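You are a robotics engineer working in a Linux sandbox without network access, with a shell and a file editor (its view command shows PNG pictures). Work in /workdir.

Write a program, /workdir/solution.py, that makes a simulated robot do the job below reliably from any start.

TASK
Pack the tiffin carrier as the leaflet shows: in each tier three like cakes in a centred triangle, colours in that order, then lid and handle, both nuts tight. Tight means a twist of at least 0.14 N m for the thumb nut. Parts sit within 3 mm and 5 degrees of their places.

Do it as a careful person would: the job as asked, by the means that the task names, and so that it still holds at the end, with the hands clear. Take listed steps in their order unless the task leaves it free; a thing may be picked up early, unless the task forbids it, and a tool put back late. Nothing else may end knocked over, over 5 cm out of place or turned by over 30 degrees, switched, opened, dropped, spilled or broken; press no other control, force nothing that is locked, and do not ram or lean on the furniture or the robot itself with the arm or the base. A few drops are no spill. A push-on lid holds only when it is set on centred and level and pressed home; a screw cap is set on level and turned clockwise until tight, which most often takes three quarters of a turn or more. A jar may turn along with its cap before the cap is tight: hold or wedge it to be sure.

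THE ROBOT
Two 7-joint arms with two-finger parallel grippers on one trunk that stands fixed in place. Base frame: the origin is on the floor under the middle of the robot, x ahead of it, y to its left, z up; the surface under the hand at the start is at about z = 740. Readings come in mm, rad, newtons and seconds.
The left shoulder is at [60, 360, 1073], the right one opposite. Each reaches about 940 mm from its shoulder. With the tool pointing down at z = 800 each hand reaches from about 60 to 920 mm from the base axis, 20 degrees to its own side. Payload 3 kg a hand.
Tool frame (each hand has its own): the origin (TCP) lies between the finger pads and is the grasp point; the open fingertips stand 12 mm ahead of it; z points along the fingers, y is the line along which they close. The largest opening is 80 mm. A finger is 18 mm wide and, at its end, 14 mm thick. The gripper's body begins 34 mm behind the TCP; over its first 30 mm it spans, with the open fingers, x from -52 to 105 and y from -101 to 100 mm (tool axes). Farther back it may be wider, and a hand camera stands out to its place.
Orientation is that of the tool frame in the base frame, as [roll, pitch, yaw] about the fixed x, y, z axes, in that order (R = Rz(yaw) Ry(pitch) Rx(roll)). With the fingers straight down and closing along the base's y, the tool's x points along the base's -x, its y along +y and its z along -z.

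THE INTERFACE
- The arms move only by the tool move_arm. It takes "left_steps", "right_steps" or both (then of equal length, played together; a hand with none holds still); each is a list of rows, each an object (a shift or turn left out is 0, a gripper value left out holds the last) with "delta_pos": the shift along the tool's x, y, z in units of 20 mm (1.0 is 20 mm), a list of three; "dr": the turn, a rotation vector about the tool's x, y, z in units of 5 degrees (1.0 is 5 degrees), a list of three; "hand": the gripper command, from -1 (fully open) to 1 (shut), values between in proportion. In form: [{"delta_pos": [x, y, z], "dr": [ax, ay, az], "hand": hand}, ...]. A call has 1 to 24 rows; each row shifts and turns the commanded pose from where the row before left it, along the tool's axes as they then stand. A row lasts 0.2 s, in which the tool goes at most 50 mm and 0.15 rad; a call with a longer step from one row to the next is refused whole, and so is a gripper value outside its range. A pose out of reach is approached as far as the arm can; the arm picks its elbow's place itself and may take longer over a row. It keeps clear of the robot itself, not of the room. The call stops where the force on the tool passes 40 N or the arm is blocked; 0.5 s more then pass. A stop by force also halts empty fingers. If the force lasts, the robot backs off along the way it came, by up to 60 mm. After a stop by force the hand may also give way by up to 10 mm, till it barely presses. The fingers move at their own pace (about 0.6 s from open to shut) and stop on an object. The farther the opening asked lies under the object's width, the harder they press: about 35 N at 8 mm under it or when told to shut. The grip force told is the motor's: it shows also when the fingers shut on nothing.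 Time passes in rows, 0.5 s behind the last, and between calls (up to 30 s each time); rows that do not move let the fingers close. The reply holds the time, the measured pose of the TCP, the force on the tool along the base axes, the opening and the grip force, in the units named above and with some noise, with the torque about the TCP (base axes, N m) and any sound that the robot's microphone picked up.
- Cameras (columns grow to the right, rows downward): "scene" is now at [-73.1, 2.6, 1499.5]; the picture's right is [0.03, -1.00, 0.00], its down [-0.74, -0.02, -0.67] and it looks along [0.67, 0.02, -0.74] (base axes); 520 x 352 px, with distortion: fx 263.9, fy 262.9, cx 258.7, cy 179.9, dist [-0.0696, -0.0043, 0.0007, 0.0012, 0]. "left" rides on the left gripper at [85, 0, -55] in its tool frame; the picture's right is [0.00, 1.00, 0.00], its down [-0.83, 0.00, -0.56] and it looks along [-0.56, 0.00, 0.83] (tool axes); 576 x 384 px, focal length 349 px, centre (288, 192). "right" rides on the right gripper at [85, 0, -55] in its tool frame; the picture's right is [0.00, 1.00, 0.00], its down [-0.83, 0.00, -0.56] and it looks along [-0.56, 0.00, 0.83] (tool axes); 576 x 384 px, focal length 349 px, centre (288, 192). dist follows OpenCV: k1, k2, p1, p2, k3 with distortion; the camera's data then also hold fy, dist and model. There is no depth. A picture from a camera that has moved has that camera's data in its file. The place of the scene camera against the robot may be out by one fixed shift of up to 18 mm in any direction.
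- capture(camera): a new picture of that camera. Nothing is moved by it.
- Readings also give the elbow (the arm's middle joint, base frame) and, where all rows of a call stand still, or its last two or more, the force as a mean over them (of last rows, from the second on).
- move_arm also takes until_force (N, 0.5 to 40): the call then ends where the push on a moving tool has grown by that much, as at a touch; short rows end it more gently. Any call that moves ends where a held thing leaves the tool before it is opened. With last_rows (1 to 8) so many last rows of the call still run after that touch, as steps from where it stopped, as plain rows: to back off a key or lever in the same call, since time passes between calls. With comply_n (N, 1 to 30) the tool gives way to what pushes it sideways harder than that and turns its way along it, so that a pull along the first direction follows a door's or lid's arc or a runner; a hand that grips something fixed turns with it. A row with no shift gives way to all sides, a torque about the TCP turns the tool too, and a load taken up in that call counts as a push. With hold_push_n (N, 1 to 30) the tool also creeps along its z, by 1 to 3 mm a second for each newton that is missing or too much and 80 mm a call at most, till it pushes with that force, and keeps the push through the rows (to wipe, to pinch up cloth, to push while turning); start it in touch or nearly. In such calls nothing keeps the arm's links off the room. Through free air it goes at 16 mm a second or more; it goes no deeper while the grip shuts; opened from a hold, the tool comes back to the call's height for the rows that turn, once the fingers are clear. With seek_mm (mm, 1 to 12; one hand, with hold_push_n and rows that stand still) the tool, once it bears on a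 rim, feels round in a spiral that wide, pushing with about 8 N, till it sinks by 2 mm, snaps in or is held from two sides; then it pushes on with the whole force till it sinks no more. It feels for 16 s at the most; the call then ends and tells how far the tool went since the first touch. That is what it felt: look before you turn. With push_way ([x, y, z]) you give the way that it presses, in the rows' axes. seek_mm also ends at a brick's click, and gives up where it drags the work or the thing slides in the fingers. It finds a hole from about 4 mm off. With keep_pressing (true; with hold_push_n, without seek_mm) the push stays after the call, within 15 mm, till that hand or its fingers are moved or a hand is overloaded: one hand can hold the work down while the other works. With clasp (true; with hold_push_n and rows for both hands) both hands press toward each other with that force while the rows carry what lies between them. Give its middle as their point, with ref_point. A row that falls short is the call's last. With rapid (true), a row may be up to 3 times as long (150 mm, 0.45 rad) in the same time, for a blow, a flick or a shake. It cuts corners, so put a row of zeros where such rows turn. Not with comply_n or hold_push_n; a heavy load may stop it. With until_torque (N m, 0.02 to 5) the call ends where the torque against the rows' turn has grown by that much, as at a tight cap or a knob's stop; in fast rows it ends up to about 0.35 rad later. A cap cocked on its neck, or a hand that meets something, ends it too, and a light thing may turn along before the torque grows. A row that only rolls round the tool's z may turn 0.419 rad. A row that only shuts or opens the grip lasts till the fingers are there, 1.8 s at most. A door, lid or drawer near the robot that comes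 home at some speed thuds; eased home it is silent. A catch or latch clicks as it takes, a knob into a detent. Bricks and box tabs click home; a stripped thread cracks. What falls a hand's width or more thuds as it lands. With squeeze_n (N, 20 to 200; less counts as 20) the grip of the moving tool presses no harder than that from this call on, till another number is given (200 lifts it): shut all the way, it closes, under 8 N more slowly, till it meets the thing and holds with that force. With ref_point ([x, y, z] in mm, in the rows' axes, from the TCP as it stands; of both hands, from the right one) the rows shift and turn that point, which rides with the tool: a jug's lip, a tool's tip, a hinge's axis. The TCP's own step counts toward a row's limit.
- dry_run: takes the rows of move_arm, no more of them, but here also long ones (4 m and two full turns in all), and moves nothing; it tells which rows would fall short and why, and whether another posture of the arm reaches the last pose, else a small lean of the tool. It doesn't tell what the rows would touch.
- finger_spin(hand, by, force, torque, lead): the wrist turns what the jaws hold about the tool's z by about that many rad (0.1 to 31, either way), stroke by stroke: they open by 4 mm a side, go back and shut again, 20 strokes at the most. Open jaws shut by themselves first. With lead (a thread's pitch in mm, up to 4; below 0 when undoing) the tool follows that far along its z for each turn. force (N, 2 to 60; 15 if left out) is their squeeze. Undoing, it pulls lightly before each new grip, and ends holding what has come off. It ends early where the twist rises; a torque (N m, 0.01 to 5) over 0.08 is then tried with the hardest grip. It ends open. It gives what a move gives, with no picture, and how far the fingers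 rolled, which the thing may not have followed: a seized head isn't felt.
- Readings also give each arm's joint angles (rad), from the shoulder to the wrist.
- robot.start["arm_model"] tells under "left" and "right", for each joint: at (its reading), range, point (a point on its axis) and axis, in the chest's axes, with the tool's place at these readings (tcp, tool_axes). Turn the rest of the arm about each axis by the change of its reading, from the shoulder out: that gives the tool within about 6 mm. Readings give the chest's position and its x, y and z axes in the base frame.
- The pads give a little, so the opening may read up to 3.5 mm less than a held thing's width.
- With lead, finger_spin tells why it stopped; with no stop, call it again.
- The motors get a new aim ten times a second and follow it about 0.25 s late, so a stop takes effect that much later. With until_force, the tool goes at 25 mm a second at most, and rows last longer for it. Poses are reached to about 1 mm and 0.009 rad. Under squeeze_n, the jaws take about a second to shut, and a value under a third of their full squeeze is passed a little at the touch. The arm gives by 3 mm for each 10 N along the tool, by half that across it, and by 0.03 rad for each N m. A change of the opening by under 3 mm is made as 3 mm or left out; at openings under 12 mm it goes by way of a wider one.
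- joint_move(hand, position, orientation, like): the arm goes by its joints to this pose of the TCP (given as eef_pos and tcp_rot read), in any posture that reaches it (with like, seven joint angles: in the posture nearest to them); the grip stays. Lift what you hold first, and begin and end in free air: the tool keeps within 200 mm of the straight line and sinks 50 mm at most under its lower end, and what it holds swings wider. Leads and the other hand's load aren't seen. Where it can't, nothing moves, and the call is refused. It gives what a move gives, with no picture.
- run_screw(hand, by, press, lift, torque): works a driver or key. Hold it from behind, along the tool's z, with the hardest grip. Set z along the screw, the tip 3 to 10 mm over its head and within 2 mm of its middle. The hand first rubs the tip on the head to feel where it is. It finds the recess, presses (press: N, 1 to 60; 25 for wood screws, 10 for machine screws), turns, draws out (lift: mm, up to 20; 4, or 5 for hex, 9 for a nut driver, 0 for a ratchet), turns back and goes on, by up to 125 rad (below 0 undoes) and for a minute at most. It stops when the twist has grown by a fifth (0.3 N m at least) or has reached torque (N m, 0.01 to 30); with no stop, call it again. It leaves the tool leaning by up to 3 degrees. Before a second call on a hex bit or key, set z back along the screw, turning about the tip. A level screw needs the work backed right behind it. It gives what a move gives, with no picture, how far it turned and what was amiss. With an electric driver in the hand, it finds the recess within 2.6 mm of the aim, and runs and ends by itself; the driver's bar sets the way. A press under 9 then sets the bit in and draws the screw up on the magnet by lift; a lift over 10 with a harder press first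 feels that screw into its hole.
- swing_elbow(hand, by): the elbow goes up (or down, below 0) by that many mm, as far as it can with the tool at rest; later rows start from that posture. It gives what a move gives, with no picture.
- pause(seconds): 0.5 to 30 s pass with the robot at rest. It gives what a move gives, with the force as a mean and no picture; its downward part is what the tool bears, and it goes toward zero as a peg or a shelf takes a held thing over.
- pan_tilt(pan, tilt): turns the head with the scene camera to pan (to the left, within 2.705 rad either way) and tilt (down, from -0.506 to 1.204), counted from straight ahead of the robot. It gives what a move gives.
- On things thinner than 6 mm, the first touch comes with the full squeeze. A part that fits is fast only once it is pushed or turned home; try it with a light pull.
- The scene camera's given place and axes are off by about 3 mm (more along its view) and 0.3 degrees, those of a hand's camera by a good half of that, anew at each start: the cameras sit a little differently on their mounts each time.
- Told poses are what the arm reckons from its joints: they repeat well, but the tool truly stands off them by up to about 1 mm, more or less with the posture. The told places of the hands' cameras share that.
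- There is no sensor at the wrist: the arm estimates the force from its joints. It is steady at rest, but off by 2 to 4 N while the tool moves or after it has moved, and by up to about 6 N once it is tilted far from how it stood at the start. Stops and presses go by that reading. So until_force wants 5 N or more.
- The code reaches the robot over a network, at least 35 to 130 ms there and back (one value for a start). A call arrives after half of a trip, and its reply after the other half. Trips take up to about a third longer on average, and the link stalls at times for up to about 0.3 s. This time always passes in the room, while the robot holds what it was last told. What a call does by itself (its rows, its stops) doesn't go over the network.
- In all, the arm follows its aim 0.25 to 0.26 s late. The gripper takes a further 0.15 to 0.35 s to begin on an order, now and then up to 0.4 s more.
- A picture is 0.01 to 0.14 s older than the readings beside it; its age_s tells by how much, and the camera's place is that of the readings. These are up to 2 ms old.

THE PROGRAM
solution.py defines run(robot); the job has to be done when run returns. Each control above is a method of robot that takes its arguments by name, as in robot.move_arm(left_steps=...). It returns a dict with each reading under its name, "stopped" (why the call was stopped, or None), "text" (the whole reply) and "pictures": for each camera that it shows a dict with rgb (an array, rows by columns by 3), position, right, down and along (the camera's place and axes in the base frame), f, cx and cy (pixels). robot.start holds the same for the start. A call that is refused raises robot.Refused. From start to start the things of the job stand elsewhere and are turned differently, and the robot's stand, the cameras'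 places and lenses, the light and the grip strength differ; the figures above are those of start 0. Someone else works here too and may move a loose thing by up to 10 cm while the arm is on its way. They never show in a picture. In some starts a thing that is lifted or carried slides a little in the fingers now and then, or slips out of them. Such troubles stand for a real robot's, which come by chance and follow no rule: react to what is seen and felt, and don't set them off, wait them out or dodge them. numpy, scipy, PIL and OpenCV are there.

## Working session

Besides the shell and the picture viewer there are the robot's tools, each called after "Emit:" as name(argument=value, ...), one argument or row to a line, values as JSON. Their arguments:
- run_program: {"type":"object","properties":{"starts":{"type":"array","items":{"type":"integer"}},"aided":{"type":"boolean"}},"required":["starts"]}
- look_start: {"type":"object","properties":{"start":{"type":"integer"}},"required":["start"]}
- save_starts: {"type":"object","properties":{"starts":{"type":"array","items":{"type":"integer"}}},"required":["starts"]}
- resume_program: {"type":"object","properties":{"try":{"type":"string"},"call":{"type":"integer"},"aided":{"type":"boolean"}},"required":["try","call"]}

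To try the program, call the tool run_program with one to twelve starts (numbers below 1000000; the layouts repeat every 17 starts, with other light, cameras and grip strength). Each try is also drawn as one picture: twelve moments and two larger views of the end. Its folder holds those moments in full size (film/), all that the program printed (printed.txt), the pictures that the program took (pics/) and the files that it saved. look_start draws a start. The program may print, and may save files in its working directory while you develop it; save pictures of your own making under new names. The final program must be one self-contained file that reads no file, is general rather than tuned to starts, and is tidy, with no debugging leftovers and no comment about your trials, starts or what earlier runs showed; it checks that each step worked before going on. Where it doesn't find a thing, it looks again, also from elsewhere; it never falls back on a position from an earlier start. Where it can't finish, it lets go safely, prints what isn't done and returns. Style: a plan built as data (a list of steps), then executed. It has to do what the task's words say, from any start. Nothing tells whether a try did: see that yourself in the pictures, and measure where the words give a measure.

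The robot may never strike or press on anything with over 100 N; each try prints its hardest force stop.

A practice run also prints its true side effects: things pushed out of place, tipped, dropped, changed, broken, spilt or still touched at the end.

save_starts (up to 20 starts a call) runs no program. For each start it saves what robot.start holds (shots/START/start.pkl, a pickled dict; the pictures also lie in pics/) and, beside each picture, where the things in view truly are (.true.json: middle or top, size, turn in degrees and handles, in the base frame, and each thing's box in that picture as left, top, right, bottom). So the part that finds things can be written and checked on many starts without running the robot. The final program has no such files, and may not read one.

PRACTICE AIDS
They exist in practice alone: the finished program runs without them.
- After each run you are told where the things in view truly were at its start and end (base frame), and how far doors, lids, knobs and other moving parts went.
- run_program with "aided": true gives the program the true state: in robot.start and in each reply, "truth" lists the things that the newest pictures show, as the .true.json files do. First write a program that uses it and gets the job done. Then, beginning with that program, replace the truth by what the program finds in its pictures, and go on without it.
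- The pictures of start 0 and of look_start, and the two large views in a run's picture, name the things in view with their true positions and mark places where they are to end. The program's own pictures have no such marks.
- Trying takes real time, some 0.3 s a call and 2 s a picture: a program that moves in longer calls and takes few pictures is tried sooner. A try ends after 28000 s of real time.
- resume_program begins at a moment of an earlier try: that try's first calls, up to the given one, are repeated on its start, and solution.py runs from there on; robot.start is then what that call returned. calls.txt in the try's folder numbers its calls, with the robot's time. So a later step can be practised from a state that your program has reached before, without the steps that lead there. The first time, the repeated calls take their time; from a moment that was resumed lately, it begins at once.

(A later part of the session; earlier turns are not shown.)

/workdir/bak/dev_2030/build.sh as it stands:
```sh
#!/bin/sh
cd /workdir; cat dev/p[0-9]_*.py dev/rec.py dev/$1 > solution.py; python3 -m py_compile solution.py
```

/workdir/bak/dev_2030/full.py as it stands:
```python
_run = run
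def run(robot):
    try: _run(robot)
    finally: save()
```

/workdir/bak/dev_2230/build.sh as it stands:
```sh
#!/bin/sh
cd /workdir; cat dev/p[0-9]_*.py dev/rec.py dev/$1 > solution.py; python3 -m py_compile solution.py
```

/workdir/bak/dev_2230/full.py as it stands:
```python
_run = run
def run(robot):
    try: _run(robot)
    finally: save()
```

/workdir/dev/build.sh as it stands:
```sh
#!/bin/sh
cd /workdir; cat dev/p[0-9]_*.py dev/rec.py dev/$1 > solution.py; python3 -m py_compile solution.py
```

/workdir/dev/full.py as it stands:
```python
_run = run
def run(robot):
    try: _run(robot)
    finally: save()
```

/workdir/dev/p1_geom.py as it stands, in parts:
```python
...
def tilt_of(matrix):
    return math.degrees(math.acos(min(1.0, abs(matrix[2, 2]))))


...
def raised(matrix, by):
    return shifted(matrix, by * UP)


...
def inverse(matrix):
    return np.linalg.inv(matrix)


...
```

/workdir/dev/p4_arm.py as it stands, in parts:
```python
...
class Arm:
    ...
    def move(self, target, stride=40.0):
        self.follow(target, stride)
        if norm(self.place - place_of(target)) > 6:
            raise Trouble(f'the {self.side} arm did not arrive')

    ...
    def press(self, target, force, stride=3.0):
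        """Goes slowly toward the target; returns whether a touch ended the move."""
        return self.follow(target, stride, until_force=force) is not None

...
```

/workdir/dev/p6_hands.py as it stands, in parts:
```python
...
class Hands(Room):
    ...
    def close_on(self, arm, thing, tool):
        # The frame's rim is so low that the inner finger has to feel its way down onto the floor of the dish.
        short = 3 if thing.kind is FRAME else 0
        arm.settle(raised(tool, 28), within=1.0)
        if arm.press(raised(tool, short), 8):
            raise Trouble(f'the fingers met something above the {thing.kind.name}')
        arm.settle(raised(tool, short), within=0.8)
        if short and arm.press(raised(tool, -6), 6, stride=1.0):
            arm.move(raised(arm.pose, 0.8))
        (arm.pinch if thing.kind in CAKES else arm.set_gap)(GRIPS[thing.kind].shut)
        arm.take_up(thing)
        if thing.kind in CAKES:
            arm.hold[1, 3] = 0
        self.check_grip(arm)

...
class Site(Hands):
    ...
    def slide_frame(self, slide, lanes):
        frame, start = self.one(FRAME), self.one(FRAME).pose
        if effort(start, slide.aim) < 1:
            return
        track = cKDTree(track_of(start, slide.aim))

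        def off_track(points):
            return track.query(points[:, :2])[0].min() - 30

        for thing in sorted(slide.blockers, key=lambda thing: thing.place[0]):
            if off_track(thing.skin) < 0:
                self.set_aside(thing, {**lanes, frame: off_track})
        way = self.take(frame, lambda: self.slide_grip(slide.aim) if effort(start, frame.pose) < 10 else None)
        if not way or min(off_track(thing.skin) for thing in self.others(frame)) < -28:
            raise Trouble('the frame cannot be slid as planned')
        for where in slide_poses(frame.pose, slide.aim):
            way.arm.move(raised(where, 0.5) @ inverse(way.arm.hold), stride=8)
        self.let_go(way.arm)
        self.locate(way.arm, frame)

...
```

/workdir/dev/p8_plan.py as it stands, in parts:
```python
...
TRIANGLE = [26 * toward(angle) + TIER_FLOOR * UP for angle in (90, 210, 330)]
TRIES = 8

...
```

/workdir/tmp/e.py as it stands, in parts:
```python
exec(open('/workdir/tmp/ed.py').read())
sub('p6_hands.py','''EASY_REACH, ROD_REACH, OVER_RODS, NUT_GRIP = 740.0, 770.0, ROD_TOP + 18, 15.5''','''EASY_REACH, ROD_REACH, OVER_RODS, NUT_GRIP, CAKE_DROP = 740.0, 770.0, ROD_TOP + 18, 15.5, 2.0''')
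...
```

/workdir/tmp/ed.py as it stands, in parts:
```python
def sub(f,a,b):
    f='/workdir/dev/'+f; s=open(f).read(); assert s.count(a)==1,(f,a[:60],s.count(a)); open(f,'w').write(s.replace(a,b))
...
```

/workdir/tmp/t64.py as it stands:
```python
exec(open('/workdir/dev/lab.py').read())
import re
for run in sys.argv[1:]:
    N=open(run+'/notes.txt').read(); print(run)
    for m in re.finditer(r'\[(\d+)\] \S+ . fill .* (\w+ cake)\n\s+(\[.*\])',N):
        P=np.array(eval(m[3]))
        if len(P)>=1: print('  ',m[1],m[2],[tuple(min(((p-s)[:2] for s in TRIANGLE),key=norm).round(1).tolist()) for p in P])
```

```bash
cd /workdir; cp -r dev bak/dev_2325; cat > tmp/e1.py <<'EOF'
exec(open('tmp/ed.py').read())
sub('dev/p6_hands.py', """        if short and arm.press(raised(tool, -6), 6, stride=1.0):
            arm.move(raised(arm.pose, 0.8))
""", """        if short and arm.press(raised(tool, -6), 6, stride=1.0) and tilt_of(tool) < 5:
            arm.move(raised(arm.pose, 0.8))
""")
sub('dev/p6_hands.py', "way.arm.move(raised(where, 0.5) @ inverse(way.arm.hold), stride=8)", "way.arm.move(where @ inverse(way.arm.hold), stride=8)")
sub('dev/p8_plan.py', "TRIES = 8", "TRIES = 10")
EOF
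cat tmp/ed.py; python3 tmp/e1.py; grep -n "DEV" dev/p*.py | wc -l; awk 'length > 120' dev/p*.py | grep -v DEV | wc -l; awk 'length > 130' dev/p*.py | grep -v DEV | wc -l; which pyflakes flake8 pylint vulture; python3 -c "import pyflakes" 
```

```text
def sub(f,a,b):
    f='/workdir/dev/'+f; s=open(f).read(); assert s.count(a)==1,(f,a[:60],s.count(a)); open(f,'w').write(s.replace(a,b))
def between(f,a,z,b):
    f='/workdir/dev/'+f; s=open(f).read(); assert s.count(a)==1,(f,a[:60],s.count(a)); i=s.index(a); j=s.index(z,i+1) if z else len(s); open(f,'w').write(s[:i]+b+s[j:])
19
19
4Traceback (most recent call last):
  File "/workdir/tmp/e1.py", line 2, in <module>
    sub('dev/p6_hands.py', """        if short and arm.press(raised(tool, -6), 6, stride=1.0):
    ~~~^^^^^^^^^^^^^^^^^^^^^^^^^^^^^^^^^^^^^^^^^^^^^^^^^^^^^^^^^^^^^^^^^^^^^^^^^^^^^^^^^^^^^^^
                arm.move(raised(arm.pose, 0.8))
                ^^^^^^^^^^^^^^^^^^^^^^^^^^^^^^^
    """, """        if short and arm.press(raised(tool, -6), 6, stride=1.0) and tilt_of(tool) < 5:
    ^^^^^^^^^^^^^^^^^^^^^^^^^^^^^^^^^^^^^^^^^^^^^^^^^^^^^^^^^^^^^^^^^^^^^^^^^^^^^^^^^^^^^^^^^^^^^^
                arm.move(raised(arm.pose, 0.8))
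                ^^^^^^^^^^^^^^^^^^^^^^^^^^^^^^^
    """)
    ^^^^
  File "<string>", line 2, in sub
FileNotFoundError: [Errno 2] No such file or directory: '/workdir/dev/dev/p6_hands.py'
which: no pyflakes in (/usr/local/sbin:/usr/local/bin:/usr/sbin:/usr/bin:/sbin:/bin)
which: no flake8 in (/usr/local/sbin:/usr/local/bin:/usr/sbin:/usr/bin:/sbin:/bin)
which: no pylint in (/usr/local/sbin:/usr/local/bin:/usr/sbin:/usr/bin:/sbin:/bin)
which: no vulture in (/usr/local/sbin:/usr/local/bin:/usr/sbin:/usr/bin:/sbin:/bin)
Traceback (most recent call last):
  File "<string>", line 1, in <module>
    import pyflakes
ModuleNotFoundError: No module named 'pyflakes'
```

```bash
cd /workdir; cat tmp/t104.py; python3 tmp/t104.py 067 | head -60
```

```text
import glob,re,sys
for d in sorted(glob.glob('/workdir/runs/%s*_start*'%sys.argv[1])):
    L=open(d+'/log.txt').read().split('\n')
    P=lambda l:[float(x) for x in re.search(r'-> \[\s*(\S+)\s+(\S+)\s+(\S+?)\s*\] h (\S+) t (\S+) F \[\s*(\S+)\s+(\S+)\s+(\S+?)\s*\].* gap (\S+) grip (\S+)',l).groups()]
    for i,l in enumerate(L):
        if 'n2 [0.0]' in l and 758<P(l)[2]<766 and P(l)[8]<8:
            j=i+1
            while P(L[j])[2]<770 and 0.5<P(L[j])[8]<8: j+=1
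            S=[P(x) for x in L[i:j]]; a,b=S[0],S[-1]
            print(d[-12:],'lean %2.0f z %.1f..%.1f gap %.1f->%.1f grip %.0f moved %3.0f turn %3.0f Fzmax %.1f'%(a[4],a[2],max(s[2] for s in S),a[8],b[8],a[9],((a[0]-b[0])**2+(a[1]-b[1])**2)**.5,(b[3]-a[3]+180)%360-180,max(s[7] for s in S)),'SLIP' if P(L[j])[8]<0.5 else '')
067_start111 lean  0 z 761.3..762.6 gap 4.5->4.5 grip 22 moved  54 turn  45 Fzmax 1.2 
067_start111 lean  0 z 760.8..762.1 gap 4.2->4.2 grip 22 moved 128 turn  -0 Fzmax 1.3 
067_start113 lean  0 z 761.0..761.8 gap 4.2->4.2 grip 35 moved  19 turn   0 Fzmax 0.8 
067_start114 lean 14 z 763.4..764.4 gap 2.7->2.7 grip 35 moved 106 turn   0 Fzmax 1.6 
067_start115 lean 14 z 763.4..763.4 gap 3.8->3.8 grip 34 moved   0 turn   0 Fzmax -0.4 SLIP
067_start115 lean 14 z 763.6..765.1 gap 3.8->3.5 grip 33 moved  47 turn  13 Fzmax 1.4 SLIP
067_start115 lean 14 z 763.3..765.9 gap 4.1->2.9 grip 33 moved  80 turn   0 Fzmax 15.0 
067_start115 lean 14 z 763.1..765.6 gap 4.1->2.9 grip 33 moved  20 turn   0 Fzmax 2.8 
067_start116 lean  0 z 761.9..762.7 gap 4.1->4.1 grip 44 moved  43 turn   0 Fzmax 0.6 
067_start117 lean  0 z 761.4..762.4 gap 4.2->4.2 grip 38 moved  72 turn  -0 Fzmax 0.4 
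067_start118 lean  0 z 761.1..761.1 gap 4.2->4.2 grip 43 moved  19 turn  -0 Fzmax 0.6 
067_start120 lean  0 z 761.1..762.0 gap 4.2->4.2 grip 38 moved  55 turn  -0 Fzmax 0.1 
067_start121 lean  0 z 761.5..762.9 gap 4.2->4.2 grip 29 moved  64 turn  -0 Fzmax 0.2 
067_start122 lean  0 z 761.3..762.6 gap 4.1->3.8 grip 32 moved  82 turn -45 Fzmax 0.3 
067_start122 lean  1 z 760.3..761.3 gap 4.1->4.1 grip 32 moved 102 turn   0 Fzmax 0.2 
067_start122 lean  0 z 761.4..762.5 gap 4.3->4.1 grip 32 moved  77 turn  90 Fzmax -0.5 
067_start122 lean  0 z 761.0..762.3 gap 4.3->4.1 grip 32 moved 171 turn -90 Fzmax 2.7 
```

```bash
cd /workdir; sed -i "s#'dev/p#'p#" tmp/e1.py; python3 tmp/e1.py; diff -r bak/dev_2325 dev -x __pycache__; sh dev/build.sh full.py
```

```text
diff -r -x __pycache__ bak/dev_2325/p6_hands.py dev/p6_hands.py
197c197
<         if short and arm.press(raised(tool, -6), 6, stride=1.0):
---
>         if short and arm.press(raised(tool, -6), 6, stride=1.0) and tilt_of(tool) < 5:
444c444
<             way.arm.move(raised(where, 0.5) @ inverse(way.arm.hold), stride=8)
---
>             way.arm.move(where @ inverse(way.arm.hold), stride=8)
diff -r -x __pycache__ bak/dev_2325/p8_plan.py dev/p8_plan.py
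7c7
< TRIES = 8
---
> TRIES = 10
```

Emit:
run_program(
  starts=[132,131,123,124,125,126,127,128,129,130,133,134],
)

```text
start 132: the program ran to its end; ended at 1815 s after 796 calls; force stops 0; side effects: none; picture: runs/068_start132/film.png
truly, at the start (base frame, mm): tiffin frame middle [750.0, 130.0, 830.0], turned -179.0 degrees; tiffin tier middle [781.0, 323.0, 763.0], turned -86.0 degrees; ang ku cake middle [483.0, 74.0, 751.0], turned 177.0 degrees; ang ku cake middle [627.0, -106.0, 757.0], turned -165.0 degrees; ang ku cake middle [679.0, -290.0, 751.0], turned -52.0 degrees; tiffin tier middle [761.0, -131.0, 763.0], turned -98.0 degrees; pandan cup cake middle [679.0, 17.0, 751.0], turned -172.0 degrees; pandan cup cake middle [490.0, 148.0, 751.0], turned 47.0 degrees; pandan cup cake middle [846.0, -340.0, 751.0], turned 103.0 degrees; tiffin tier middle [612.0, 556.0, 763.0], turned -134.0 degrees; apam cake middle [554.0, -46.0, 759.0], turned -139.0 degrees; apam cake middle [450.0, -292.0, 753.0], turned 45.0 degrees; apam cake middle [523.0, -326.0, 759.0], turned -106.0 degrees; tiffin lid middle [586.0, 341.0, 755.0], turned 33.0 degrees; tiffin handle middle [586.0, 143.0, 762.0], turned -75.0 degrees; thumb nut middle [773.0, 552.0, 747.0], turned -30.0 degrees
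truly, at the end (base frame, mm): tiffin frame middle [612.0, 147.0, 830.0], turned 131.0 degrees; tiffin tier middle [613.0, 146.0, 771.0], turned -49.0 degrees; tiffin tier middle [613.0, 146.0, 813.0], turned -49.0 degrees; tiffin tier middle [613.0, 147.0, 855.0], turned 131.0 degrees; tiffin lid middle [614.0, 147.0, 889.0], turned 14.0 degrees; tiffin handle middle [613.0, 146.0, 926.0], turned 132.0 degrees; thumb nut middle [560.0, 206.0, 917.0], turned -80.0 degrees; thumb nut middle [664.0, 88.0, 917.0], turned -55.0 degrees
The carrier is packed.

start 131: the program ran to its end; ended at 1916 s after 855 calls; force stops 0; side effects: none; picture: runs/068_start131/film.png
truly, at the start (base frame, mm): tiffin frame middle [752.0, 35.0, 830.0], turned -162.0 degrees; tiffin tier middle [792.0, 254.0, 763.0], turned -85.0 degrees; ang ku cake middle [658.0, -476.0, 751.0], turned -21.0 degrees; ang ku cake middle [534.0, -199.0, 751.0], turned -67.0 degrees; ang ku cake middle [699.0, -309.0, 755.0], turned -39.0 degrees; tiffin tier middle [783.0, -165.0, 763.0], turned -84.0 degrees; pandan cup cake middle [822.0, -359.0, 751.0], turned -72.0 degrees; pandan cup cake middle [530.0, -294.0, 751.0], turned -82.0 degrees; pandan cup cake middle [736.0, -428.0, 751.0], turned -30.0 degrees; tiffin tier middle [750.0, 513.0, 763.0], turned -104.0 degrees; apam cake middle [494.0, -97.0, 753.0], turned 147.0 degrees; apam cake middle [596.0, -357.0, 759.0], turned -159.0 degrees; apam cake middle [675.0, -387.0, 759.0], turned 5.0 degrees; tiffin lid middle [610.0, 297.0, 755.0], turned -88.0 degrees; tiffin handle middle [591.0, 118.0, 762.0], turned -73.0 degrees; thumb nut middle [524.0, 404.0, 747.0], turned -82.0 degrees
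truly, at the end (base frame, mm): tiffin frame middle [641.0, 101.0, 830.0], turned -142.0 degrees; tiffin tier middle [641.0, 100.0, 771.0], turned 38.0 degrees; tiffin tier middle [641.0, 100.0, 813.0], turned -142.0 degrees; tiffin tier middle [642.0, 101.0, 855.0], turned -142.0 degrees; tiffin lid middle [642.0, 101.0, 889.0], turned -90.0 degrees; tiffin handle middle [641.0, 102.0, 926.0], turned -142.0 degrees; thumb nut middle [703.0, 149.0, 917.0], turned 3.0 degrees; thumb nut middle [579.0, 52.0, 917.0], turned -17.0 degrees
The carrier is packed.

start 123: the program ran to its end; ended at 2161 s after 1060 calls; force stops 0; side effects: none; picture: runs/068_start123/film.png
truly, at the start (base frame, mm): tiffin frame middle [676.0, -6.0, 830.0], turned -89.0 degrees; tiffin tier middle [721.0, 197.0, 763.0], turned -84.0 degrees; ang ku cake middle [503.0, 63.0, 751.0], turned 6.0 degrees; ang ku cake middle [603.0, -373.0, 757.0], turned 85.0 degrees; ang ku cake middle [514.0, -457.0, 755.0], turned 28.0 degrees; tiffin tier middle [750.0, -215.0, 763.0], turned -98.0 degrees; pandan cup cake middle [854.0, -466.0, 751.0], turned -83.0 degrees; pandan cup cake middle [833.0, 16.0, 751.0], turned 0.0 degrees; pandan cup cake middle [469.0, -381.0, 751.0], turned -46.0 degrees; tiffin tier middle [596.0, 472.0, 763.0], turned 117.0 degrees; apam cake middle [891.0, -298.0, 753.0], turned 83.0 degrees; apam cake middle [556.0, -272.0, 759.0], turned -90.0 degrees; apam cake middle [646.0, -501.0, 753.0], turned 157.0 degrees; tiffin lid middle [548.0, 224.0, 755.0], turned 78.0 degrees; tiffin handle middle [569.0, 37.0, 762.0], turned -80.0 degrees; thumb nut middle [742.0, -370.0, 747.0], turned -26.0 degrees
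truly, at the end (base frame, mm): tiffin frame middle [555.0, -6.0, 830.0], turned -92.0 degrees; tiffin tier middle [555.0, -6.0, 771.0], turned -92.0 degrees; tiffin tier middle [555.0, -6.0, 813.0], turned -92.0 degrees; tiffin tier middle [555.0, -6.0, 855.0], turned 88.0 degrees; tiffin lid middle [555.0, -5.0, 889.0], turned 61.0 degrees; tiffin handle middle [555.0, -6.0, 926.0], turned -91.0 degrees; thumb nut middle [553.0, -85.0, 917.0], turned -24.0 degrees; thumb nut middle [557.0, 73.0, 917.0], turned 5.0 degrees
handle: the left arm stopped short: stopped in row 4 (left hand): the held thing left the tool; the commanded pose is now the measured one
The carrier is packed.

start 124: the program ran to its end; ended at 1848 s after 838 calls; force stops 0; side effects: none; picture: runs/068_start124/film.png
truly, at the start (base frame, mm): tiffin frame middle [653.0, 120.0, 830.0], turned 180.0 degrees; tiffin tier middle [726.0, 321.0, 763.0], turned -86.0 degrees; ang ku cake middle [667.0, -325.0, 751.0], turned 134.0 degrees; ang ku cake middle [448.0, 138.0, 751.0], turned -92.0 degrees; ang ku cake middle [447.0, 30.0, 751.0], turned -4.0 degrees; tiffin tier middle [829.0, -245.0, 763.0], turned -66.0 degrees; pandan cup cake middle [530.0, -311.0, 757.0], turned 79.0 degrees; pandan cup cake middle [466.0, -322.0, 757.0], turned 115.0 degrees; pandan cup cake middle [554.0, -185.0, 757.0], turned 33.0 degrees; tiffin tier middle [606.0, 537.0, 763.0], turned -172.0 degrees; apam cake middle [648.0, -403.0, 753.0], turned 129.0 degrees; apam cake middle [410.0, -140.0, 753.0], turned -100.0 degrees; apam cake middle [571.0, -26.0, 759.0], turned -141.0 degrees; tiffin lid middle [534.0, 345.0, 755.0], turned -70.0 degrees; tiffin handle middle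 [517.0, 118.0, 762.0], turned -91.0 degrees; thumb nut middle [766.0, 497.0, 747.0], turned -115.0 degrees
truly, at the end (base frame, mm): tiffin frame middle [632.0, 120.0, 830.0], turned -136.0 degrees; tiffin tier middle [632.0, 121.0, 771.0], turned -136.0 degrees; tiffin tier middle [632.0, 121.0, 813.0], turned -136.0 degrees; tiffin tier middle [632.0, 120.0, 855.0], turned 44.0 degrees; tiffin lid middle [633.0, 120.0, 889.0], turned -86.0 degrees; tiffin handle middle [632.0, 121.0, 926.0], turned -135.0 degrees; thumb nut middle [688.0, 175.0, 917.0], turned 139.0 degrees; thumb nut middle [575.0, 65.0, 917.0], turned -53.0 degrees
The carrier is packed.

start 125: the program ran to its end; ended at 1919 s after 863 calls; force stops 0; side effects: none; picture: runs/068_start125/film.png
truly, at the start (base frame, mm): tiffin frame middle [697.0, 47.0, 830.0], turned -15.0 degrees; tiffin tier middle [778.0, 249.0, 763.0], turned -85.0 degrees; ang ku cake middle [472.0, -281.0, 751.0], turned 85.0 degrees; ang ku cake middle [477.0, -194.0, 751.0], turned -178.0 degrees; ang ku cake middle [753.0, -340.0, 751.0], turned -171.0 degrees; tiffin tier middle [811.0, -171.0, 763.0], turned 91.0 degrees; pandan cup cake middle [598.0, -254.0, 757.0], turned -48.0 degrees; pandan cup cake middle [646.0, -341.0, 757.0], turned 156.0 degrees; pandan cup cake middle [670.0, -444.0, 756.0], turned -56.0 degrees; tiffin tier middle [627.0, 471.0, 763.0], turned 109.0 degrees; apam cake middle [512.0, -54.0, 753.0], turned 126.0 degrees; apam cake middle [498.0, 87.0, 753.0], turned 56.0 degrees; apam cake middle [574.0, -389.0, 759.0], turned -99.0 degrees; tiffin lid middle [566.0, 250.0, 755.0], turned -69.0 degrees; tiffin handle middle [565.0, 55.0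, 762.0], turned -90.0 degrees; thumb nut middle [877.0, 469.0, 747.0], turned -176.0 degrees
truly, at the end (base frame, mm): tiffin frame middle [675.0, 48.0, 830.0], turned -58.0 degrees; tiffin tier middle [676.0, 48.0, 771.0], turned -58.0 degrees; tiffin tier middle [677.0, 48.0, 813.0], turned 122.0 degrees; tiffin tier middle [676.0, 48.0, 855.0], turned 122.0 degrees; tiffin lid middle [676.0, 48.0, 889.0], turned -78.0 degrees; tiffin handle middle [675.0, 50.0, 926.0], turned 123.0 degrees; thumb nut middle [717.0, -19.0, 917.0], turned 115.0 degrees; thumb nut middle [633.0, 115.0, 917.0], turned -52.0 degrees
The carrier is packed.

start 126: the program ran to its end; ended at 1982 s after 911 calls; force stops 0; side effects: none; picture: runs/068_start126/film.png
truly, at the start (base frame, mm): tiffin frame middle [708.0, 16.0, 830.0], turned -5.0 degrees; tiffin tier middle [683.0, 197.0, 763.0], turned -177.0 degrees; ang ku cake middle [529.0, -157.0, 757.0], turned 79.0 degrees; ang ku cake middle [723.0, -341.0, 751.0], turned 35.0 degrees; ang ku cake middle [417.0, -227.0, 751.0], turned 75.0 degrees; tiffin tier middle [756.0, -192.0, 763.0], turned 175.0 degrees; pandan cup cake middle [431.0, -337.0, 751.0], turned -153.0 degrees; pandan cup cake middle [443.0, -39.0, 751.0], turned -3.0 degrees; pandan cup cake middle [496.0, -307.0, 757.0], turned -69.0 degrees; tiffin tier middle [569.0, 528.0, 763.0], turned -27.0 degrees; apam cake middle [582.0, -262.0, 759.0], turned -163.0 degrees; apam cake middle [676.0, -418.0, 753.0], turned 179.0 degrees; apam cake middle [498.0, -399.0, 759.0], turned -59.0 degrees; tiffin lid middle [482.0, 315.0, 755.0], turned -171.0 degrees; tiffin handle middle [491.0, 105.0, 762.0], turned 92.0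 degrees; thumb nut middle [784.0, 300.0, 747.0], turned 82.0 degrees
truly, at the end (base frame, mm): tiffin frame middle [666.0, 38.0, 830.0], turned -3.0 degrees; tiffin tier middle [667.0, 38.0, 771.0], turned -3.0 degrees; tiffin tier middle [666.0, 38.0, 813.0], turned 177.0 degrees; tiffin tier middle [666.0, 38.0, 855.0], turned -3.0 degrees; tiffin lid middle [666.0, 38.0, 889.0], turned 159.0 degrees; tiffin handle middle [667.0, 37.0, 926.0], turned 177.0 degrees; thumb nut middle [587.0, 42.0, 917.0], turned 117.0 degrees; thumb nut middle [745.0, 34.0, 917.0], turned 77.0 degrees
lid: the left arm stopped short: stopped in row 5 (left hand): the held thing left the tool; the commanded pose is now the measured one
lid: the left arm stopped short: stopped in row 4 (left hand): the held thing left the tool; the commanded pose is now the measured one
The carrier is packed.

start 127: the program ran to its end; ended at 1860 s after 843 calls; force stops 0; side effects: none; picture: runs/068_start127/film.png
truly, at the start (base frame, mm): tiffin frame middle [649.0, -11.0, 830.0], turned -92.0 degrees; tiffin tier middle [793.0, 213.0, 763.0], turned 140.0 degrees; ang ku cake middle [793.0, 65.0, 751.0], turned 78.0 degrees; ang ku cake middle [548.0, -241.0, 757.0], turned 91.0 degrees; ang ku cake middle [685.0, -365.0, 751.0], turned -42.0 degrees; tiffin tier middle [806.0, -217.0, 763.0], turned 152.0 degrees; pandan cup cake middle [483.0, -166.0, 751.0], turned -155.0 degrees; pandan cup cake middle [466.0, -272.0, 751.0], turned -78.0 degrees; pandan cup cake middle [798.0, -464.0, 751.0], turned 105.0 degrees; tiffin tier middle [568.0, 436.0, 763.0], turned 164.0 degrees; apam cake middle [585.0, -430.0, 759.0], turned -123.0 degrees;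 apam cake middle [648.0, -166.0, 758.0], turned 143.0 degrees; apam cake middle [477.0, -339.0, 753.0], turned -78.0 degrees; tiffin lid middle [546.0, 211.0, 755.0], turned -102.0 degrees; tiffin handle middle [509.0, 8.0, 762.0], turned 102.0 degrees; thumb nut middle [728.0, 354.0, 747.0], turned 43.0 degrees
truly, at the end (base frame, mm): tiffin frame middle [648.0, -11.0, 830.0], turned -92.0 degrees; tiffin tier middle [649.0, -11.0, 771.0], turned 88.0 degrees; tiffin tier middle [648.0, -11.0, 813.0], turned -92.0 degrees; tiffin tier middle [649.0, -11.0, 855.0], turned 88.0 degrees; tiffin lid middle [649.0, -10.0, 889.0], turned -124.0 degrees; tiffin handle middle [649.0, -10.0, 926.0], turned 88.0 degrees; thumb nut middle [651.0, 68.0, 917.0], turned 0.0 degrees; thumb nut middle [645.0, -89.0, 917.0], turned -121.0 degrees
The carrier is packed.

start 128: the program ran to its end; ended at 2050 s after 962 calls; force stops 1, the hardest at 40 N; side effects: none; picture: runs/068_start128/film.png
truly, at the start (base frame, mm): tiffin frame middle [673.0, 144.0, 830.0], turned -88.0 degrees; tiffin tier middle [769.0, 387.0, 763.0], turned -73.0 degrees; ang ku cake middle [817.0, 166.0, 751.0], turned 42.0 degrees; ang ku cake middle [472.0, -9.0, 751.0], turned 99.0 degrees; ang ku cake middle [669.0, -240.0, 751.0], turned -160.0 degrees; tiffin tier middle [790.0, -78.0, 763.0], turned -169.0 degrees; pandan cup cake middle [482.0, 216.0, 751.0], turned -25.0 degrees; pandan cup cake middle [495.0, 80.0, 751.0], turned -129.0 degrees; pandan cup cake middle [483.0, -231.0, 751.0], turned 157.0 degrees; tiffin tier middle [662.0, 607.0, 763.0], turned 99.0 degrees; apam cake middle [590.0, -289.0, 759.0], turned -54.0 degrees; apam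 cake middle [518.0, -292.0, 759.0], turned -109.0 degrees; apam cake middle [729.0, -221.0, 753.0], turned -81.0 degrees; tiffin lid middle [573.0, 365.0, 755.0], turned -86.0 degrees; tiffin handle middle [559.0, 165.0, 762.0], turned -96.0 degrees; thumb nut middle [876.0, 101.0, 747.0], turned 21.0 degrees
truly, at the end (base frame, mm): tiffin frame middle [589.0, 143.0, 830.0], turned -92.0 degrees; tiffin tier middle [590.0, 143.0, 771.0], turned -92.0 degrees; tiffin tier middle [589.0, 144.0, 813.0], turned 88.0 degrees; tiffin tier middle [589.0, 144.0, 855.0], turned 88.0 degrees; tiffin lid middle [589.0, 144.0, 889.0], turned -118.0 degrees; tiffin handle middle [589.0, 144.0, 926.0], turned -91.0 degrees; thumb nut middle [591.0, 222.0, 917.0], turned 19.0 degrees; thumb nut middle [586.0, 64.0, 917.0], turned -69.0 degrees
stand the frame within reach: the left arm stopped short: stopped in row 2 (left hand): the force on the tool passed its limit at 40 N (the readings are from after the stop); the commanded pose is now the measured one
The carrier is packed.

start 129: the program ran to its end; ended at 1856 s after 857 calls; force stops 0; side effects: none; picture: runs/068_start129/film.png
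truly, at the start (base frame, mm): tiffin frame middle [690.0, 0.0, 830.0], turned -90.0 degrees; tiffin tier middle [732.0, 205.0, 763.0], turned -79.0 degrees; ang ku cake middle [488.0, 74.0, 751.0], turned 17.0 degrees; ang ku cake middle [483.0, -264.0, 755.0], turned 113.0 degrees; ang ku cake middle [711.0, -441.0, 751.0], turned 69.0 degrees; tiffin tier middle [853.0, -197.0, 763.0], turned 11.0 degrees; pandan cup cake middle [508.0, -1.0, 751.0], turned 67.0 degrees; pandan cup cake middle [556.0, -468.0, 751.0], turned 6.0 degrees; pandan cup cake middle [536.0, -358.0, 757.0], turned 92.0 degrees; tiffin tier middle [617.0, 417.0, 763.0], turned 172.0 degrees; apam cake middle [604.0, -130.0, 759.0], turned -117.0 degrees; apam cake middle [585.0, -231.0, 759.0], turned 79.0 degrees; apam cake middle [491.0, -100.0, 753.0], turned 76.0 degrees; tiffin lid middle [537.0, 181.0, 755.0], turned -87.0 degrees; tiffin handle middle [582.0, 7.0, 762.0], turned -81.0 degrees; thumb nut middle [836.0, 373.0, 747.0], turned 163.0 degrees
truly, at the end (base frame, mm): tiffin frame middle [689.0, 1.0, 830.0], turned -91.0 degrees; tiffin tier middle [688.0, 1.0, 771.0], turned -92.0 degrees; tiffin tier middle [690.0, 0.0, 813.0], turned 88.0 degrees; tiffin tier middle [690.0, 1.0, 855.0], turned 89.0 degrees; tiffin lid middle [691.0, 2.0, 889.0], turned -98.0 degrees; tiffin handle middle [690.0, 1.0, 926.0], turned -91.0 degrees; thumb nut middle [687.0, -78.0, 917.0], turned 118.0 degrees; thumb nut middle [691.0, 80.0, 917.0], turned -120.0 degrees; kuih board middle [560.0, -284.0, 743.0], turned -92.0 degrees
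The carrier is packed.

start 130: the program ran to its end; ended at 2070 s after 944 calls; force stops 0; side effects: none; picture: runs/068_start130/film.png
truly, at the start (base frame, mm): tiffin frame middle [639.0, -57.0, 830.0], turned -91.0 degrees; tiffin tier middle [768.0, 210.0, 763.0], turned 90.0 degrees; ang ku cake middle [445.0, -286.0, 755.0], turned -8.0 degrees; ang ku cake middle [430.0, -2.0, 751.0], turned -1.0 degrees; ang ku cake middle [728.0, -198.0, 751.0], turned 82.0 degrees; tiffin tier middle [723.0, -439.0, 763.0], turned 3.0 degrees; pandan cup cake middle [809.0, -195.0, 751.0], turned 70.0 degrees; pandan cup cake middle [533.0, -182.0, 757.0], turned 5.0 degrees; pandan cup cake middle [420.0, -422.0, 751.0], turned 118.0 degrees; tiffin tier middle [553.0, 379.0, 763.0], turned 48.0 degrees; apam cake middle [467.0, -101.0, 753.0], turned -95.0 degrees; apam cake middle [605.0, -327.0, 756.0], turned 150.0 degrees; apam cake middle [429.0, -203.0, 753.0], turned 108.0 degrees; tiffin lid middle [523.0, 176.0, 755.0], turned -94.0 degrees; tiffin handle middle [531.0, -15.0, 762.0], turned -86.0 degrees; thumb nut middle [640.0, 125.0, 747.0], turned -40.0 degrees
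truly, at the end (base frame, mm): tiffin frame middle [638.0, -56.0, 830.0], turned -93.0 degrees; tiffin tier middle [638.0, -57.0, 771.0], turned 87.0 degrees; tiffin tier middle [639.0, -56.0, 813.0], turned 87.0 degrees; tiffin tier middle [639.0, -56.0, 855.0], turned -93.0 degrees; tiffin lid middle [639.0, -56.0, 889.0], turned -106.0 degrees; tiffin handle middle [639.0, -56.0, 926.0], turned -92.0 degrees; thumb nut middle [635.0, -135.0, 917.0], turned -99.0 degrees; thumb nut middle [642.0, 23.0, 917.0], turned -52.0 degrees; kuih board middle [525.0, -335.0, 743.0], turned -90.0 degrees
three red cakes: no arm can pack the red cake
The carrier is packed.

start 133: the program ran to its end; ended at 1845 s after 870 calls; force stops 0; side effects: none; picture: runs/068_start133/film.png
truly, at the start (base frame, mm): tiffin frame middle [721.0, 43.0, 830.0], turned 89.0 degrees; tiffin tier middle [755.0, 272.0, 763.0], turned -81.0 degrees; ang ku cake middle [492.0, -349.0, 757.0], turned -92.0 degrees; ang ku cake middle [629.0, -413.0, 751.0], turned -25.0 degrees; ang ku cake middle [518.0, -10.0, 751.0], turned 36.0 degrees; tiffin tier middle [748.0, -128.0, 763.0], turned 180.0 degrees; pandan cup cake middle [702.0, -272.0, 751.0], turned -6.0 degrees; pandan cup cake middle [611.0, -273.0, 751.0], turned 146.0 degrees; pandan cup cake middle [431.0, -146.0, 751.0], turned 72.0 degrees; tiffin tier middle [536.0, 531.0, 763.0], turned 128.0 degrees; apam cake middle [428.0, 7.0, 753.0], turned -111.0 degrees; apam cake middle [517.0, -445.0, 753.0], turned -88.0 degrees; apam cake middle [810.0, -229.0, 753.0], turned 100.0 degrees; tiffin lid middle [518.0, 220.0, 755.0], turned 21.0 degrees; tiffin handle middle [522.0, 65.0, 762.0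], turned -3.0 degrees; thumb nut middle [685.0, 463.0, 747.0], turned 73.0 degrees
truly, at the end (base frame, mm): tiffin frame middle [702.0, 6.0, 830.0], turned 90.0 degrees; tiffin tier middle [701.0, 6.0, 771.0], turned -91.0 degrees; tiffin tier middle [703.0, 5.0, 813.0], turned -90.0 degrees; tiffin tier middle [703.0, 5.0, 855.0], turned 90.0 degrees; tiffin lid middle [703.0, 5.0, 889.0], turned 21.0 degrees; tiffin handle middle [702.0, 5.0, 926.0], turned 90.0 degrees; thumb nut middle [703.0, 85.0, 917.0], turned 21.0 degrees; thumb nut middle [702.0, -73.0, 917.0], turned 106.0 degrees
The carrier is packed.

start 134: the program ran to its end; ended at 2165 s after 1009 calls; force stops 1, the hardest at 40 N; side effects: none; picture: runs/068_start134/film.png
truly, at the start (base frame, mm): tiffin frame middle [740.0, 0.0, 830.0], turned -90.0 degrees; tiffin tier middle [823.0, 195.0, 763.0], turned 165.0 degrees; ang ku cake middle [860.0, -105.0, 751.0], turned 153.0 degrees; ang ku cake middle [544.0, -36.0, 751.0], turned -144.0 degrees; ang ku cake middle [529.0, -129.0, 751.0], turned -88.0 degrees; tiffin tier middle [838.0, -274.0, 763.0], turned -98.0 degrees; pandan cup cake middle [772.0, -140.0, 751.0], turned 100.0 degrees; pandan cup cake middle [590.0, -449.0, 756.0], turned -21.0 degrees; pandan cup cake middle [708.0, -458.0, 754.0], turned -119.0 degrees; tiffin tier middle [713.0, 437.0, 763.0], turned -42.0 degrees; apam cake middle [661.0, -163.0, 759.0], turned -55.0 degrees; apam cake middle [518.0, -194.0, 753.0], turned 67.0 degrees; apam cake middle [657.0, -282.0, 759.0], turned 88.0 degrees; tiffin lid middle [604.0, 230.0, 755.0], turned -91.0 degrees; tiffin handle middle [624.0, 51.0, 762.0], turned -77.0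 degrees; thumb nut middle [874.0, 340.0, 747.0], turned -157.0 degrees
truly, at the end (base frame, mm): tiffin frame middle [679.0, 18.0, 830.0], turned -135.0 degrees; tiffin tier middle [680.0, 18.0, 771.0], turned 45.0 degrees; tiffin tier middle [680.0, 18.0, 813.0], turned -135.0 degrees; tiffin tier middle [679.0, 18.0, 855.0], turned -135.0 degrees; tiffin lid middle [679.0, 18.0, 889.0], turned -145.0 degrees; tiffin handle middle [679.0, 18.0, 926.0], turned 46.0 degrees; thumb nut middle [624.0, -38.0, 917.0], turned 129.0 degrees; thumb nut middle [735.0, 74.0, 917.0], turned 83.0 degrees
stand the frame within reach: the right arm stopped short: stopped in row 2 (right hand): the force on the tool passed its limit at 40 N (the readings are from after the stop); the commanded pose is now the measured one
The carrier is packed.
```

```bash
cd /workdir; python3 tmp/t104.py 068; python3 tmp/t64.py runs/068_start* 2>&1 | cut -c1-200; for s in 128 134; do grep -n -B6 -A4 "passed its limit at 40" runs/068_start$s/log.txt | cut -c1-260; echo; done
```

```text
068_start123 lean  0 z 761.6..762.4 gap 4.2->4.4 grip 22 moved 120 turn  -0 Fzmax 1.5 
068_start124 lean 14 z 761.4..762.4 gap 4.2->4.2 grip 26 moved  64 turn  45 Fzmax 1.0 
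068_start125 lean  0 z 761.2..761.3 gap 4.2->3.8 grip 38 moved  61 turn -45 Fzmax 1.1 
068_start126 lean 14 z 762.2..762.3 gap 3.9->3.8 grip 44 moved  45 turn  -0 Fzmax 0.7 
068_start128 lean  0 z 761.0..761.6 gap 4.3->4.3 grip 22 moved  40 turn  45 Fzmax -0.1 
068_start128 lean  0 z 760.8..761.6 gap 4.3->4.2 grip 22 moved 106 turn -45 Fzmax 0.3 
068_start131 lean 14 z 762.6..763.8 gap 2.9->2.9 grip 40 moved 106 turn   0 Fzmax 0.6 
068_start132 lean 14 z 762.0..762.2 gap 4.0->3.8 grip 27 moved  94 turn -45 Fzmax 1.7 
068_start133 lean  0 z 761.3..761.3 gap 4.2->4.2 grip 38 moved  41 turn   0 Fzmax 0.8 
068_start134 lean  0 z 761.9..762.0 gap 4.0->4.2 grip 41 moved  77 turn -45 Fzmax 3.3 
runs/068_start123
   50 red cake [(0.5, 0.2)]
   56 red cake [(0.3, 0.3), (-0.4, 0.0)]
   65 red cake [(0.4, 0.3), (-0.4, 0.1), (0.2, -0.5)]
   79 green cake [(-0.4, 0.1)]
   85 green cake [(-0.4, 0.1), (-0.1, -0.7)]
   97 green cake [(-0.4, 0.1), (-0.3, -0.5), (-0.1, 0.1)]
   111 yellow cake [(0.5, -0.4)]
   121 yellow cake [(0.2, -0.4), (-0.3, 0.5)]
   131 yellow cake [(0.4, -0.4), (0.1, 0.7), (0.6, 0.5)]
runs/068_start124
   46 red cake [(-0.4, -0.8)]
   52 red cake [(-0.5, -1.1), (0.6, 0.1)]
   58 red cake [(-0.5, -0.9), (0.7, 0.4), (1.0, -1.9)]
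   72 green cake [(-0.1, 0.0)]
   78 green cake [(-0.1, -0.1), (0.1, -0.3)]
   88 green cake [(-0.0, -0.1), (0.1, -0.3), (0.4, -0.6)]
   102 yellow cake [(0.2, -1.7)]
   109 yellow cake [(-0.1, -1.5), (-0.2, 0.5)]
   119 yellow cake [(0.0, -1.5), (-0.0, 0.5), (-0.1, -0.1)]
runs/068_start125
   47 red cake [(-0.7, -0.3)]
   55 red cake [(-0.7, -0.3), (-1.3, -1.5)]
   63 red cake [(-0.5, -0.2), (-1.0, -1.5), (-1.2, -0.8)]
   77 green cake [(-0.9, 0.0)]
   83 green cake [(-1.0, 0.0), (-0.4, -0.2)]
   92 green cake [(-1.1, 0.1), (-0.4, -0.1), (-0.2, 0.3)]
   108 yellow cake [(-0.0, -0.2)]
   114 yellow cake [(-0.2, -0.2), (-0.5, 0.6)]
   120 yellow cake [(-0.1, -0.1), (-0.1, 0.5), (-0.1, -1.0)]
runs/068_start126
   44 red cake [(-1.0, 0.1)]
   51 red cake [(-1.0, 0.1), (-0.5, 0.4)]
   58 red cake [(-1.0, 0.2), (-0.5, 0.5), (-0.4, -0.5)]
   74 green cake [(-0.0, -0.4)]
   82 green cake [(-0.0, -0.3), (-0.2, 0.0)]
   88 green cake [(-0.0, -0.3), (-0.1, 0.0), (-1.1, 0.2)]
   103 yellow cake [(-1.0, -0.5)]
   109 yellow cake [(-1.0, -0.5), (-0.9, 0.2)]
   121 yellow cake [(-1.1, -0.1), (-0.9, 0.3), (-0.5, 0.1)]
runs/068_start127
   43 red cake [(-0.0, 0.0)]
   49 red cake [(-0.0, -0.1), (-0.8, -0.6)]
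   59 red cake [(0.1, 0.0), (-0.5, -0.5), (-0.8, -0.3)]
   73 green cake [(0.2, -0.1)]
   79 green cake [(0.1, -0.1), (-0.3, -0.5)]
   85 green cake [(0.1, -0.1), (-0.2, -0.5), (0.2, -0.3)]
   99 yellow cake [(0.3, -0.1)]
   105 yellow cake [(0.3, 0.0), (0.1, 0.0)]
   115 yellow cake [(-0.0, -0.1), (-0.1, 0.2), (-0.5, 0.5)]
runs/068_start128
   70 red cake [(0.7, -0.8)]
   77 red cake [(0.5, -0.7), (0.1, -0.4)]
   84 red cake [(0.8, -0.6), (0.4, -0.3), (1.4, -1.3)]
   99 green cake [(0.1, -0.2)]
   105 green cake [(-0.0, -0.3), (0.6, -1.2)]
   111 green cake [(0.1, -0.3), (0.6, -1.3), (0.8, -1.5)]
   127 yellow cake [(-0.0, -0.1)]
   135 yellow cake [(-0.1, -0.1), (0.9, 0.3)]
   144 yellow cake [(-0.2, 0.0), (1.0, 0.3), (0.5, 0.1)]
runs/068_start129
   41 red cake [(-0.5, -0.1)]
   47 red cake [(-0.2, 0.0), (-0.3, 0.6)]
   56 red cake [(-0.4, -0.1), (-0.3, 0.6), (0.2, -0.1)]
   72 green cake [(-0.0, -0.8)]
   78 green cake [(-0.1, -0.8), (-0.2, -0.9)]
   89 green cake [(-0.1, -0.7), (-0.3, -0.9), (-0.5, -0.1)]
   105 yellow cake [(-0.8, -0.3)]
   112 yellow cake [(-0.9, -0.3), (-0.5, -0.1)]
   123 yellow cake [(-0.9, -0.3), (-0.4, -0.2), (0.3, -0.8)]
runs/068_start130
   44 red cake [(-0.3, 0.8)]
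   50 red cake [(-0.3, 0.8), (-0.4, -0.3)]
   60 red cake [(-0.1, 0.9), (-0.1, -0.2), (1.0, 2.0)]
   74 red cake [(-0.3, 0.8), (-0.4, -0.3), (0.9, 2.1)]
   88 green cake [(0.4, -0.1)]
   94 green cake [(0.4, -0.1), (0.4, 0.8)]
   100 green cake [(0.4, 0.0), (0.4, 0.8), (0.5, -0.3)]
   115 yellow cake [(-0.3, 0.3)]
   121 yellow cake [(0.0, 0.3), (-0.4, 0.3)]
   131 yellow cake [(-0.3, 0.4), (-0.3, 0.3), (1.0, 2.4)]
   138 yellow cake [(0.0, 0.2), (-0.3, 0.2), (0.1, 0.7)]
runs/068_start131
   49 red cake [(0.4, -0.2)]
   55 red cake [(0.3, -0.3), (-0.0, 0.8)]
   64 red cake [(0.3, -0.4), (-0.0, 0.8), (0.5, -1.6)]
   78 green cake [(0.5, -0.2)]
   84 green cake [(0.5, -0.1), (-0.1, 0.4)]
   90 green cake [(0.5, -0.2), (-0.1, 0.4), (0.5, -0.7)]
   104 yellow cake [(0.7, 0.2)]
   110 yellow cake [(0.6, 0.1), (1.0, 0.3)]
   116 yellow cake [(0.7, 0.1), (1.0, 0.3), (1.2, -0.5)]
runs/068_start132
   48 red cake [(0.4, 0.3)]
   54 red cake [(0.5, 0.2), (0.8, -0.8)]
   60 red cake [(0.6, 0.1), (0.8, -0.7), (1.2, 0.7)]
   77 green cake [(0.5, 0.8)]
   83 green cake [(0.6, 0.8), (0.0, 0.7)]
   90 green cake [(0.5, 0.7), (0.0, 0.6), (0.9, 0.4)]
   105 yellow cake [(0.9, 0.9)]
   111 yellow cake [(0.6, 0.9), (0.1, -0.7)]
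   118 yellow cake [(1.0, 0.8), (0.5, -0.8), (1.1, -0.5)]
runs/068_start133
   56 red cake [(-0.6, 0.1)]
   63 red cake [(-0.7, 0.0), (0.3, 0.3)]
   69 red cake [(-0.8, 0.1), (0.3, 0.4), (-0.4, 0.3)]
   83 green cake [(-0.3, 0.8)]
   89 green cake [(-0.3, 0.7), (-0.1, 0.1)]
   100 green cake [(-0.2, 0.6), (0.0, 0.3), (0.9, -0.6)]
   115 yellow cake [(0.2, -0.7)]
   121 yellow cake [(0.2, -0.7), (0.9, 0.0)]
   128 yellow cake [(0.3, -0.7), (0.9, 0.1), (-0.0, -0.4)]
runs/068_start134
   57 red cake [(0.2, 0.2)]
   64 red cake [(0.4, 0.2), (-0.1, -0.6)]
   75 red cake [(0.6, 0.1), (0.1, -0.6), (0.2, -0.5)]
   91 green cake [(0.8, -1.0)]
   102 green cake [(0.9, -0.9), (0.9, 0.7)]
   111 green cake [(0.8, -0.9), (0.9, 0.7), (0.8, 0.3)]
   126 yellow cake [(0.1, 0.2)]
   132 yellow cake [(0.0, 0.3), (0.2, 0.3)]
   138 yellow cake [(0.1, 0.2), (0.3, 0.3), (0.6, -0.5)]
136-[33] 342.1 l move_arm n16   -> [633.9 195.9 810.9] h -64.9 t 0.2 F [-0.6  0.6 -1. ] M [-0.12  0.01  0.06] gap 79.9 grip 0.1  <left joints allow a turn about the tool's z of: [3.316, -3.491]>
137-[33] 343.8 l move_arm n2 [24.0]  -> [634.  195.8 811. ] h -64.8 t 0.2 F [-0.3  0.8 -1. ] M [-0.13  0.04  0.07] gap 24.1 grip 0.1  <left joints allow a turn about the tool's z of: [3.316, -3.491]>
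138-[34] 345.5 l move_arm n4   -> [633.9 195.6 788.8] h -64.8 t 0.4 F [-0.8 -0.4 -0.7] M [-0.04 -0.11  0.09] gap 24.1 grip 0.1  <left joints allow a turn about the tool's z of: [3.316, -3.491]>
139-[34] 348.1 l move_arm n10  {'until_force': 8} -> [633.6 195.7 765.2] h -65.2 t 0.4 F [-0.3 -0.6 -0.9] M [ 0.04 -0.14  0.06] gap 24.1 grip 0.0  <left joints allow a turn about the tool's z of: [3.316, -3.491]>
140-[34] 349.1 l move_arm n2   -> [634.5 194.9 764. ] h -64.7 t 0.2 F [-0.1 -0.1 -1.3] M [ 0.03 -0.01  0.  ] gap 24.1 grip 0.1  <left joints allow a turn about the tool's z of: [3.316, -3.491]>
141-[34] 351.3 l move_arm n10  {'until_force': 6} -> [634.2 196.1 759.7] h -65.0 t 0.2 F [-0.2 -0.1  0.2] M [-0.05  0.06 -0.05] gap 23.9 grip 0.0 stopped in row 8 (left hand): the force on the tool changed by as much as was asked; the commanded pose now li <le
142:[34] 352.4 l move_arm n2   -> [634.2 196.  759.7] h -65.0 t 0.2 F [-0.7 -0.1 -0.4] M [-0.17 -0.08  0.08] gap 23.9 grip 0.0 stopped in row 2 (left hand): the force on the tool passed its limit at 40 N (the readings are from after the  <left joints allow a t
143-[34] 354.1 l move_arm n5   -> [634.2 196.  914.3] h -65.0 t 0.2 F [ 2.1  0.6 -2.1] M [-0.11  0.26  0.14] gap 24.1 grip 0.0  <left joints allow a turn about the tool's z of: [3.316, -3.491]> <stops so far: 1, the hardest at 40 N>
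144-[34] 357.2 l move_arm n12   -> [ 450.   519.8 1110.4] h 0.1 t 0.1 F [-0.3  0.  -0.5] M [-0.05 -0.1  -0.02] gap 24.1 grip 0.1  <left joints allow a turn about the tool's z of: [4.189, -2.618]> <stops so far: 1, the hardest at 40 N>
145-[34] 358.8 l move_arm n2 [80.0]  -> [ 450.1  519.6 1110.4] h 0.1 t 0.1 F [-0.3  0.3 -0.6] M [-0.08 -0.1  -0.03] gap 79.9 grip 0.0  <left joints allow a turn about the tool's z of: [4.189, -2.618]> <stops so far: 1, the hardest at 40 N>
146-[34] 360.1 l move_arm n4   -> [ 470.1  450.1 1104.3] h -0.1 t 18.3 F [ 0.8  0.3 -0.9] M [-0.11  0.07  0.04] gap 79.9 grip 0.0  <left joints allow a turn about the tool's z of: [3.491, -2.269]> <stops so far: 1, the hardest at 40 N>

48-[21] 142.3 r move_arm n15   -> [676.6   0.6 870.9] h -269.9 t 0.1 F [-1.   0.   0.2] M [ 0.04 -0.1   0.12] gap 80.0 grip 0.2  <right joints allow a turn about the tool's z of: [3.491, -3.142]>
49-[21] 143.6 r move_arm n3   -> [677.4   0.4 811. ] h 89.9 t 0.1 F [-1.6  1.  -0.9] M [-0.1  -0.08  0.16] gap 80.0 grip 0.0  <right joints allow a turn about the tool's z of: [3.491, -3.142]>
50-[21] 145.2 r move_arm n2 [24.0]  -> [677.4   0.4 811.2] h 89.9 t 0.1 F [-1.6  0.8 -0.9] M [-0.11 -0.09  0.13] gap 23.6 grip 0.1  <right joints allow a turn about the tool's z of: [3.491, -3.142]>
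51-[22] 147.1 r move_arm n4   -> [677.1  -0.4 788.4] h -269.6 t 0.0 F [-1.1  1.3  0.8] M [-0.2  -0.02  0.19] gap 23.6 grip 0.1  <right joints allow a turn about the tool's z of: [3.491, -3.142]>
52-[22] 149.7 r move_arm n10  {'until_force': 8} -> [676.8  -0.3 764. ] h -269.6 t 0.0 F [-2.7 -0.4  0.2] M [ 0.   -0.19  0.16] gap 23.6 grip 0.0  <right joints allow a turn about the tool's z of: [3.491, -3.142]>
53-[22] 152.4 r move_arm n11  {'until_force': 6} -> [677.4  -0.4 760. ] h 89.9 t 0.0 F [-1.6 -0.6  0.2] M [ 0.11 -0.18  0.15] gap 23.6 grip 0.1 stopped in row 10 (right hand): the force on the tool changed by as much as was asked; the commanded pose now  <righ
54:[22] 153.3 r move_arm n2   -> [677.5  -0.3 760.2] h 89.9 t 0.1 F [-0.6 -0.5 -0.3] M [ 0.11 -0.07  0.21] gap 23.6 grip 0.0 stopped in row 2 (right hand): the force on the tool passed its limit at 40 N (the readings are from after the <right joints allow a tu
55-[22] 155.1 r move_arm n5   -> [676.9  -0.3 883.8] h 89.9 t 0.1 F [-0.5  0.  -0.8] M [0.04 0.08 0.09] gap 23.6 grip 0.0  <right joints allow a turn about the tool's z of: [3.491, -3.142]> <stops so far: 1, the hardest at 40 N>
56-[22] 159.2 r move_arm n17   -> [ 450.3 -519.7 1110.9] h -0.1 t 0.3 F [-0.1 -0.9 -1.8] M [0.23 0.07 0.05] gap 23.6 grip 0.0  <right joints allow a turn about the tool's z of: [3.316, -3.316]> <stops so far: 1, the hardest at 40 N>
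57-[22] 160.3 l move_arm n2 [80.0]  -> [ 450.9  520.2 1110.2] h -0.1 t 0.1 F [-1.5 -0.1 -0.2] M [-0.01 -0.09  0.02] gap 80.0 grip 0.1  <left joints allow a turn about the tool's z of: [4.189, -2.618]> <stops so far: 1, the hardest at 40 N>
58-[22] 161.7 l move_arm n4   -> [ 469.1  449.5 1104.6] h -0.1 t 18.0 F [-0.8 -0.3  0.1] M [-0.02 -0.17 -0.06] gap 80.0 grip 0.1  <left joints allow a turn about the tool's z of: [3.491, -2.269]> <stops so far: 1, the hardest at 40 N>
```

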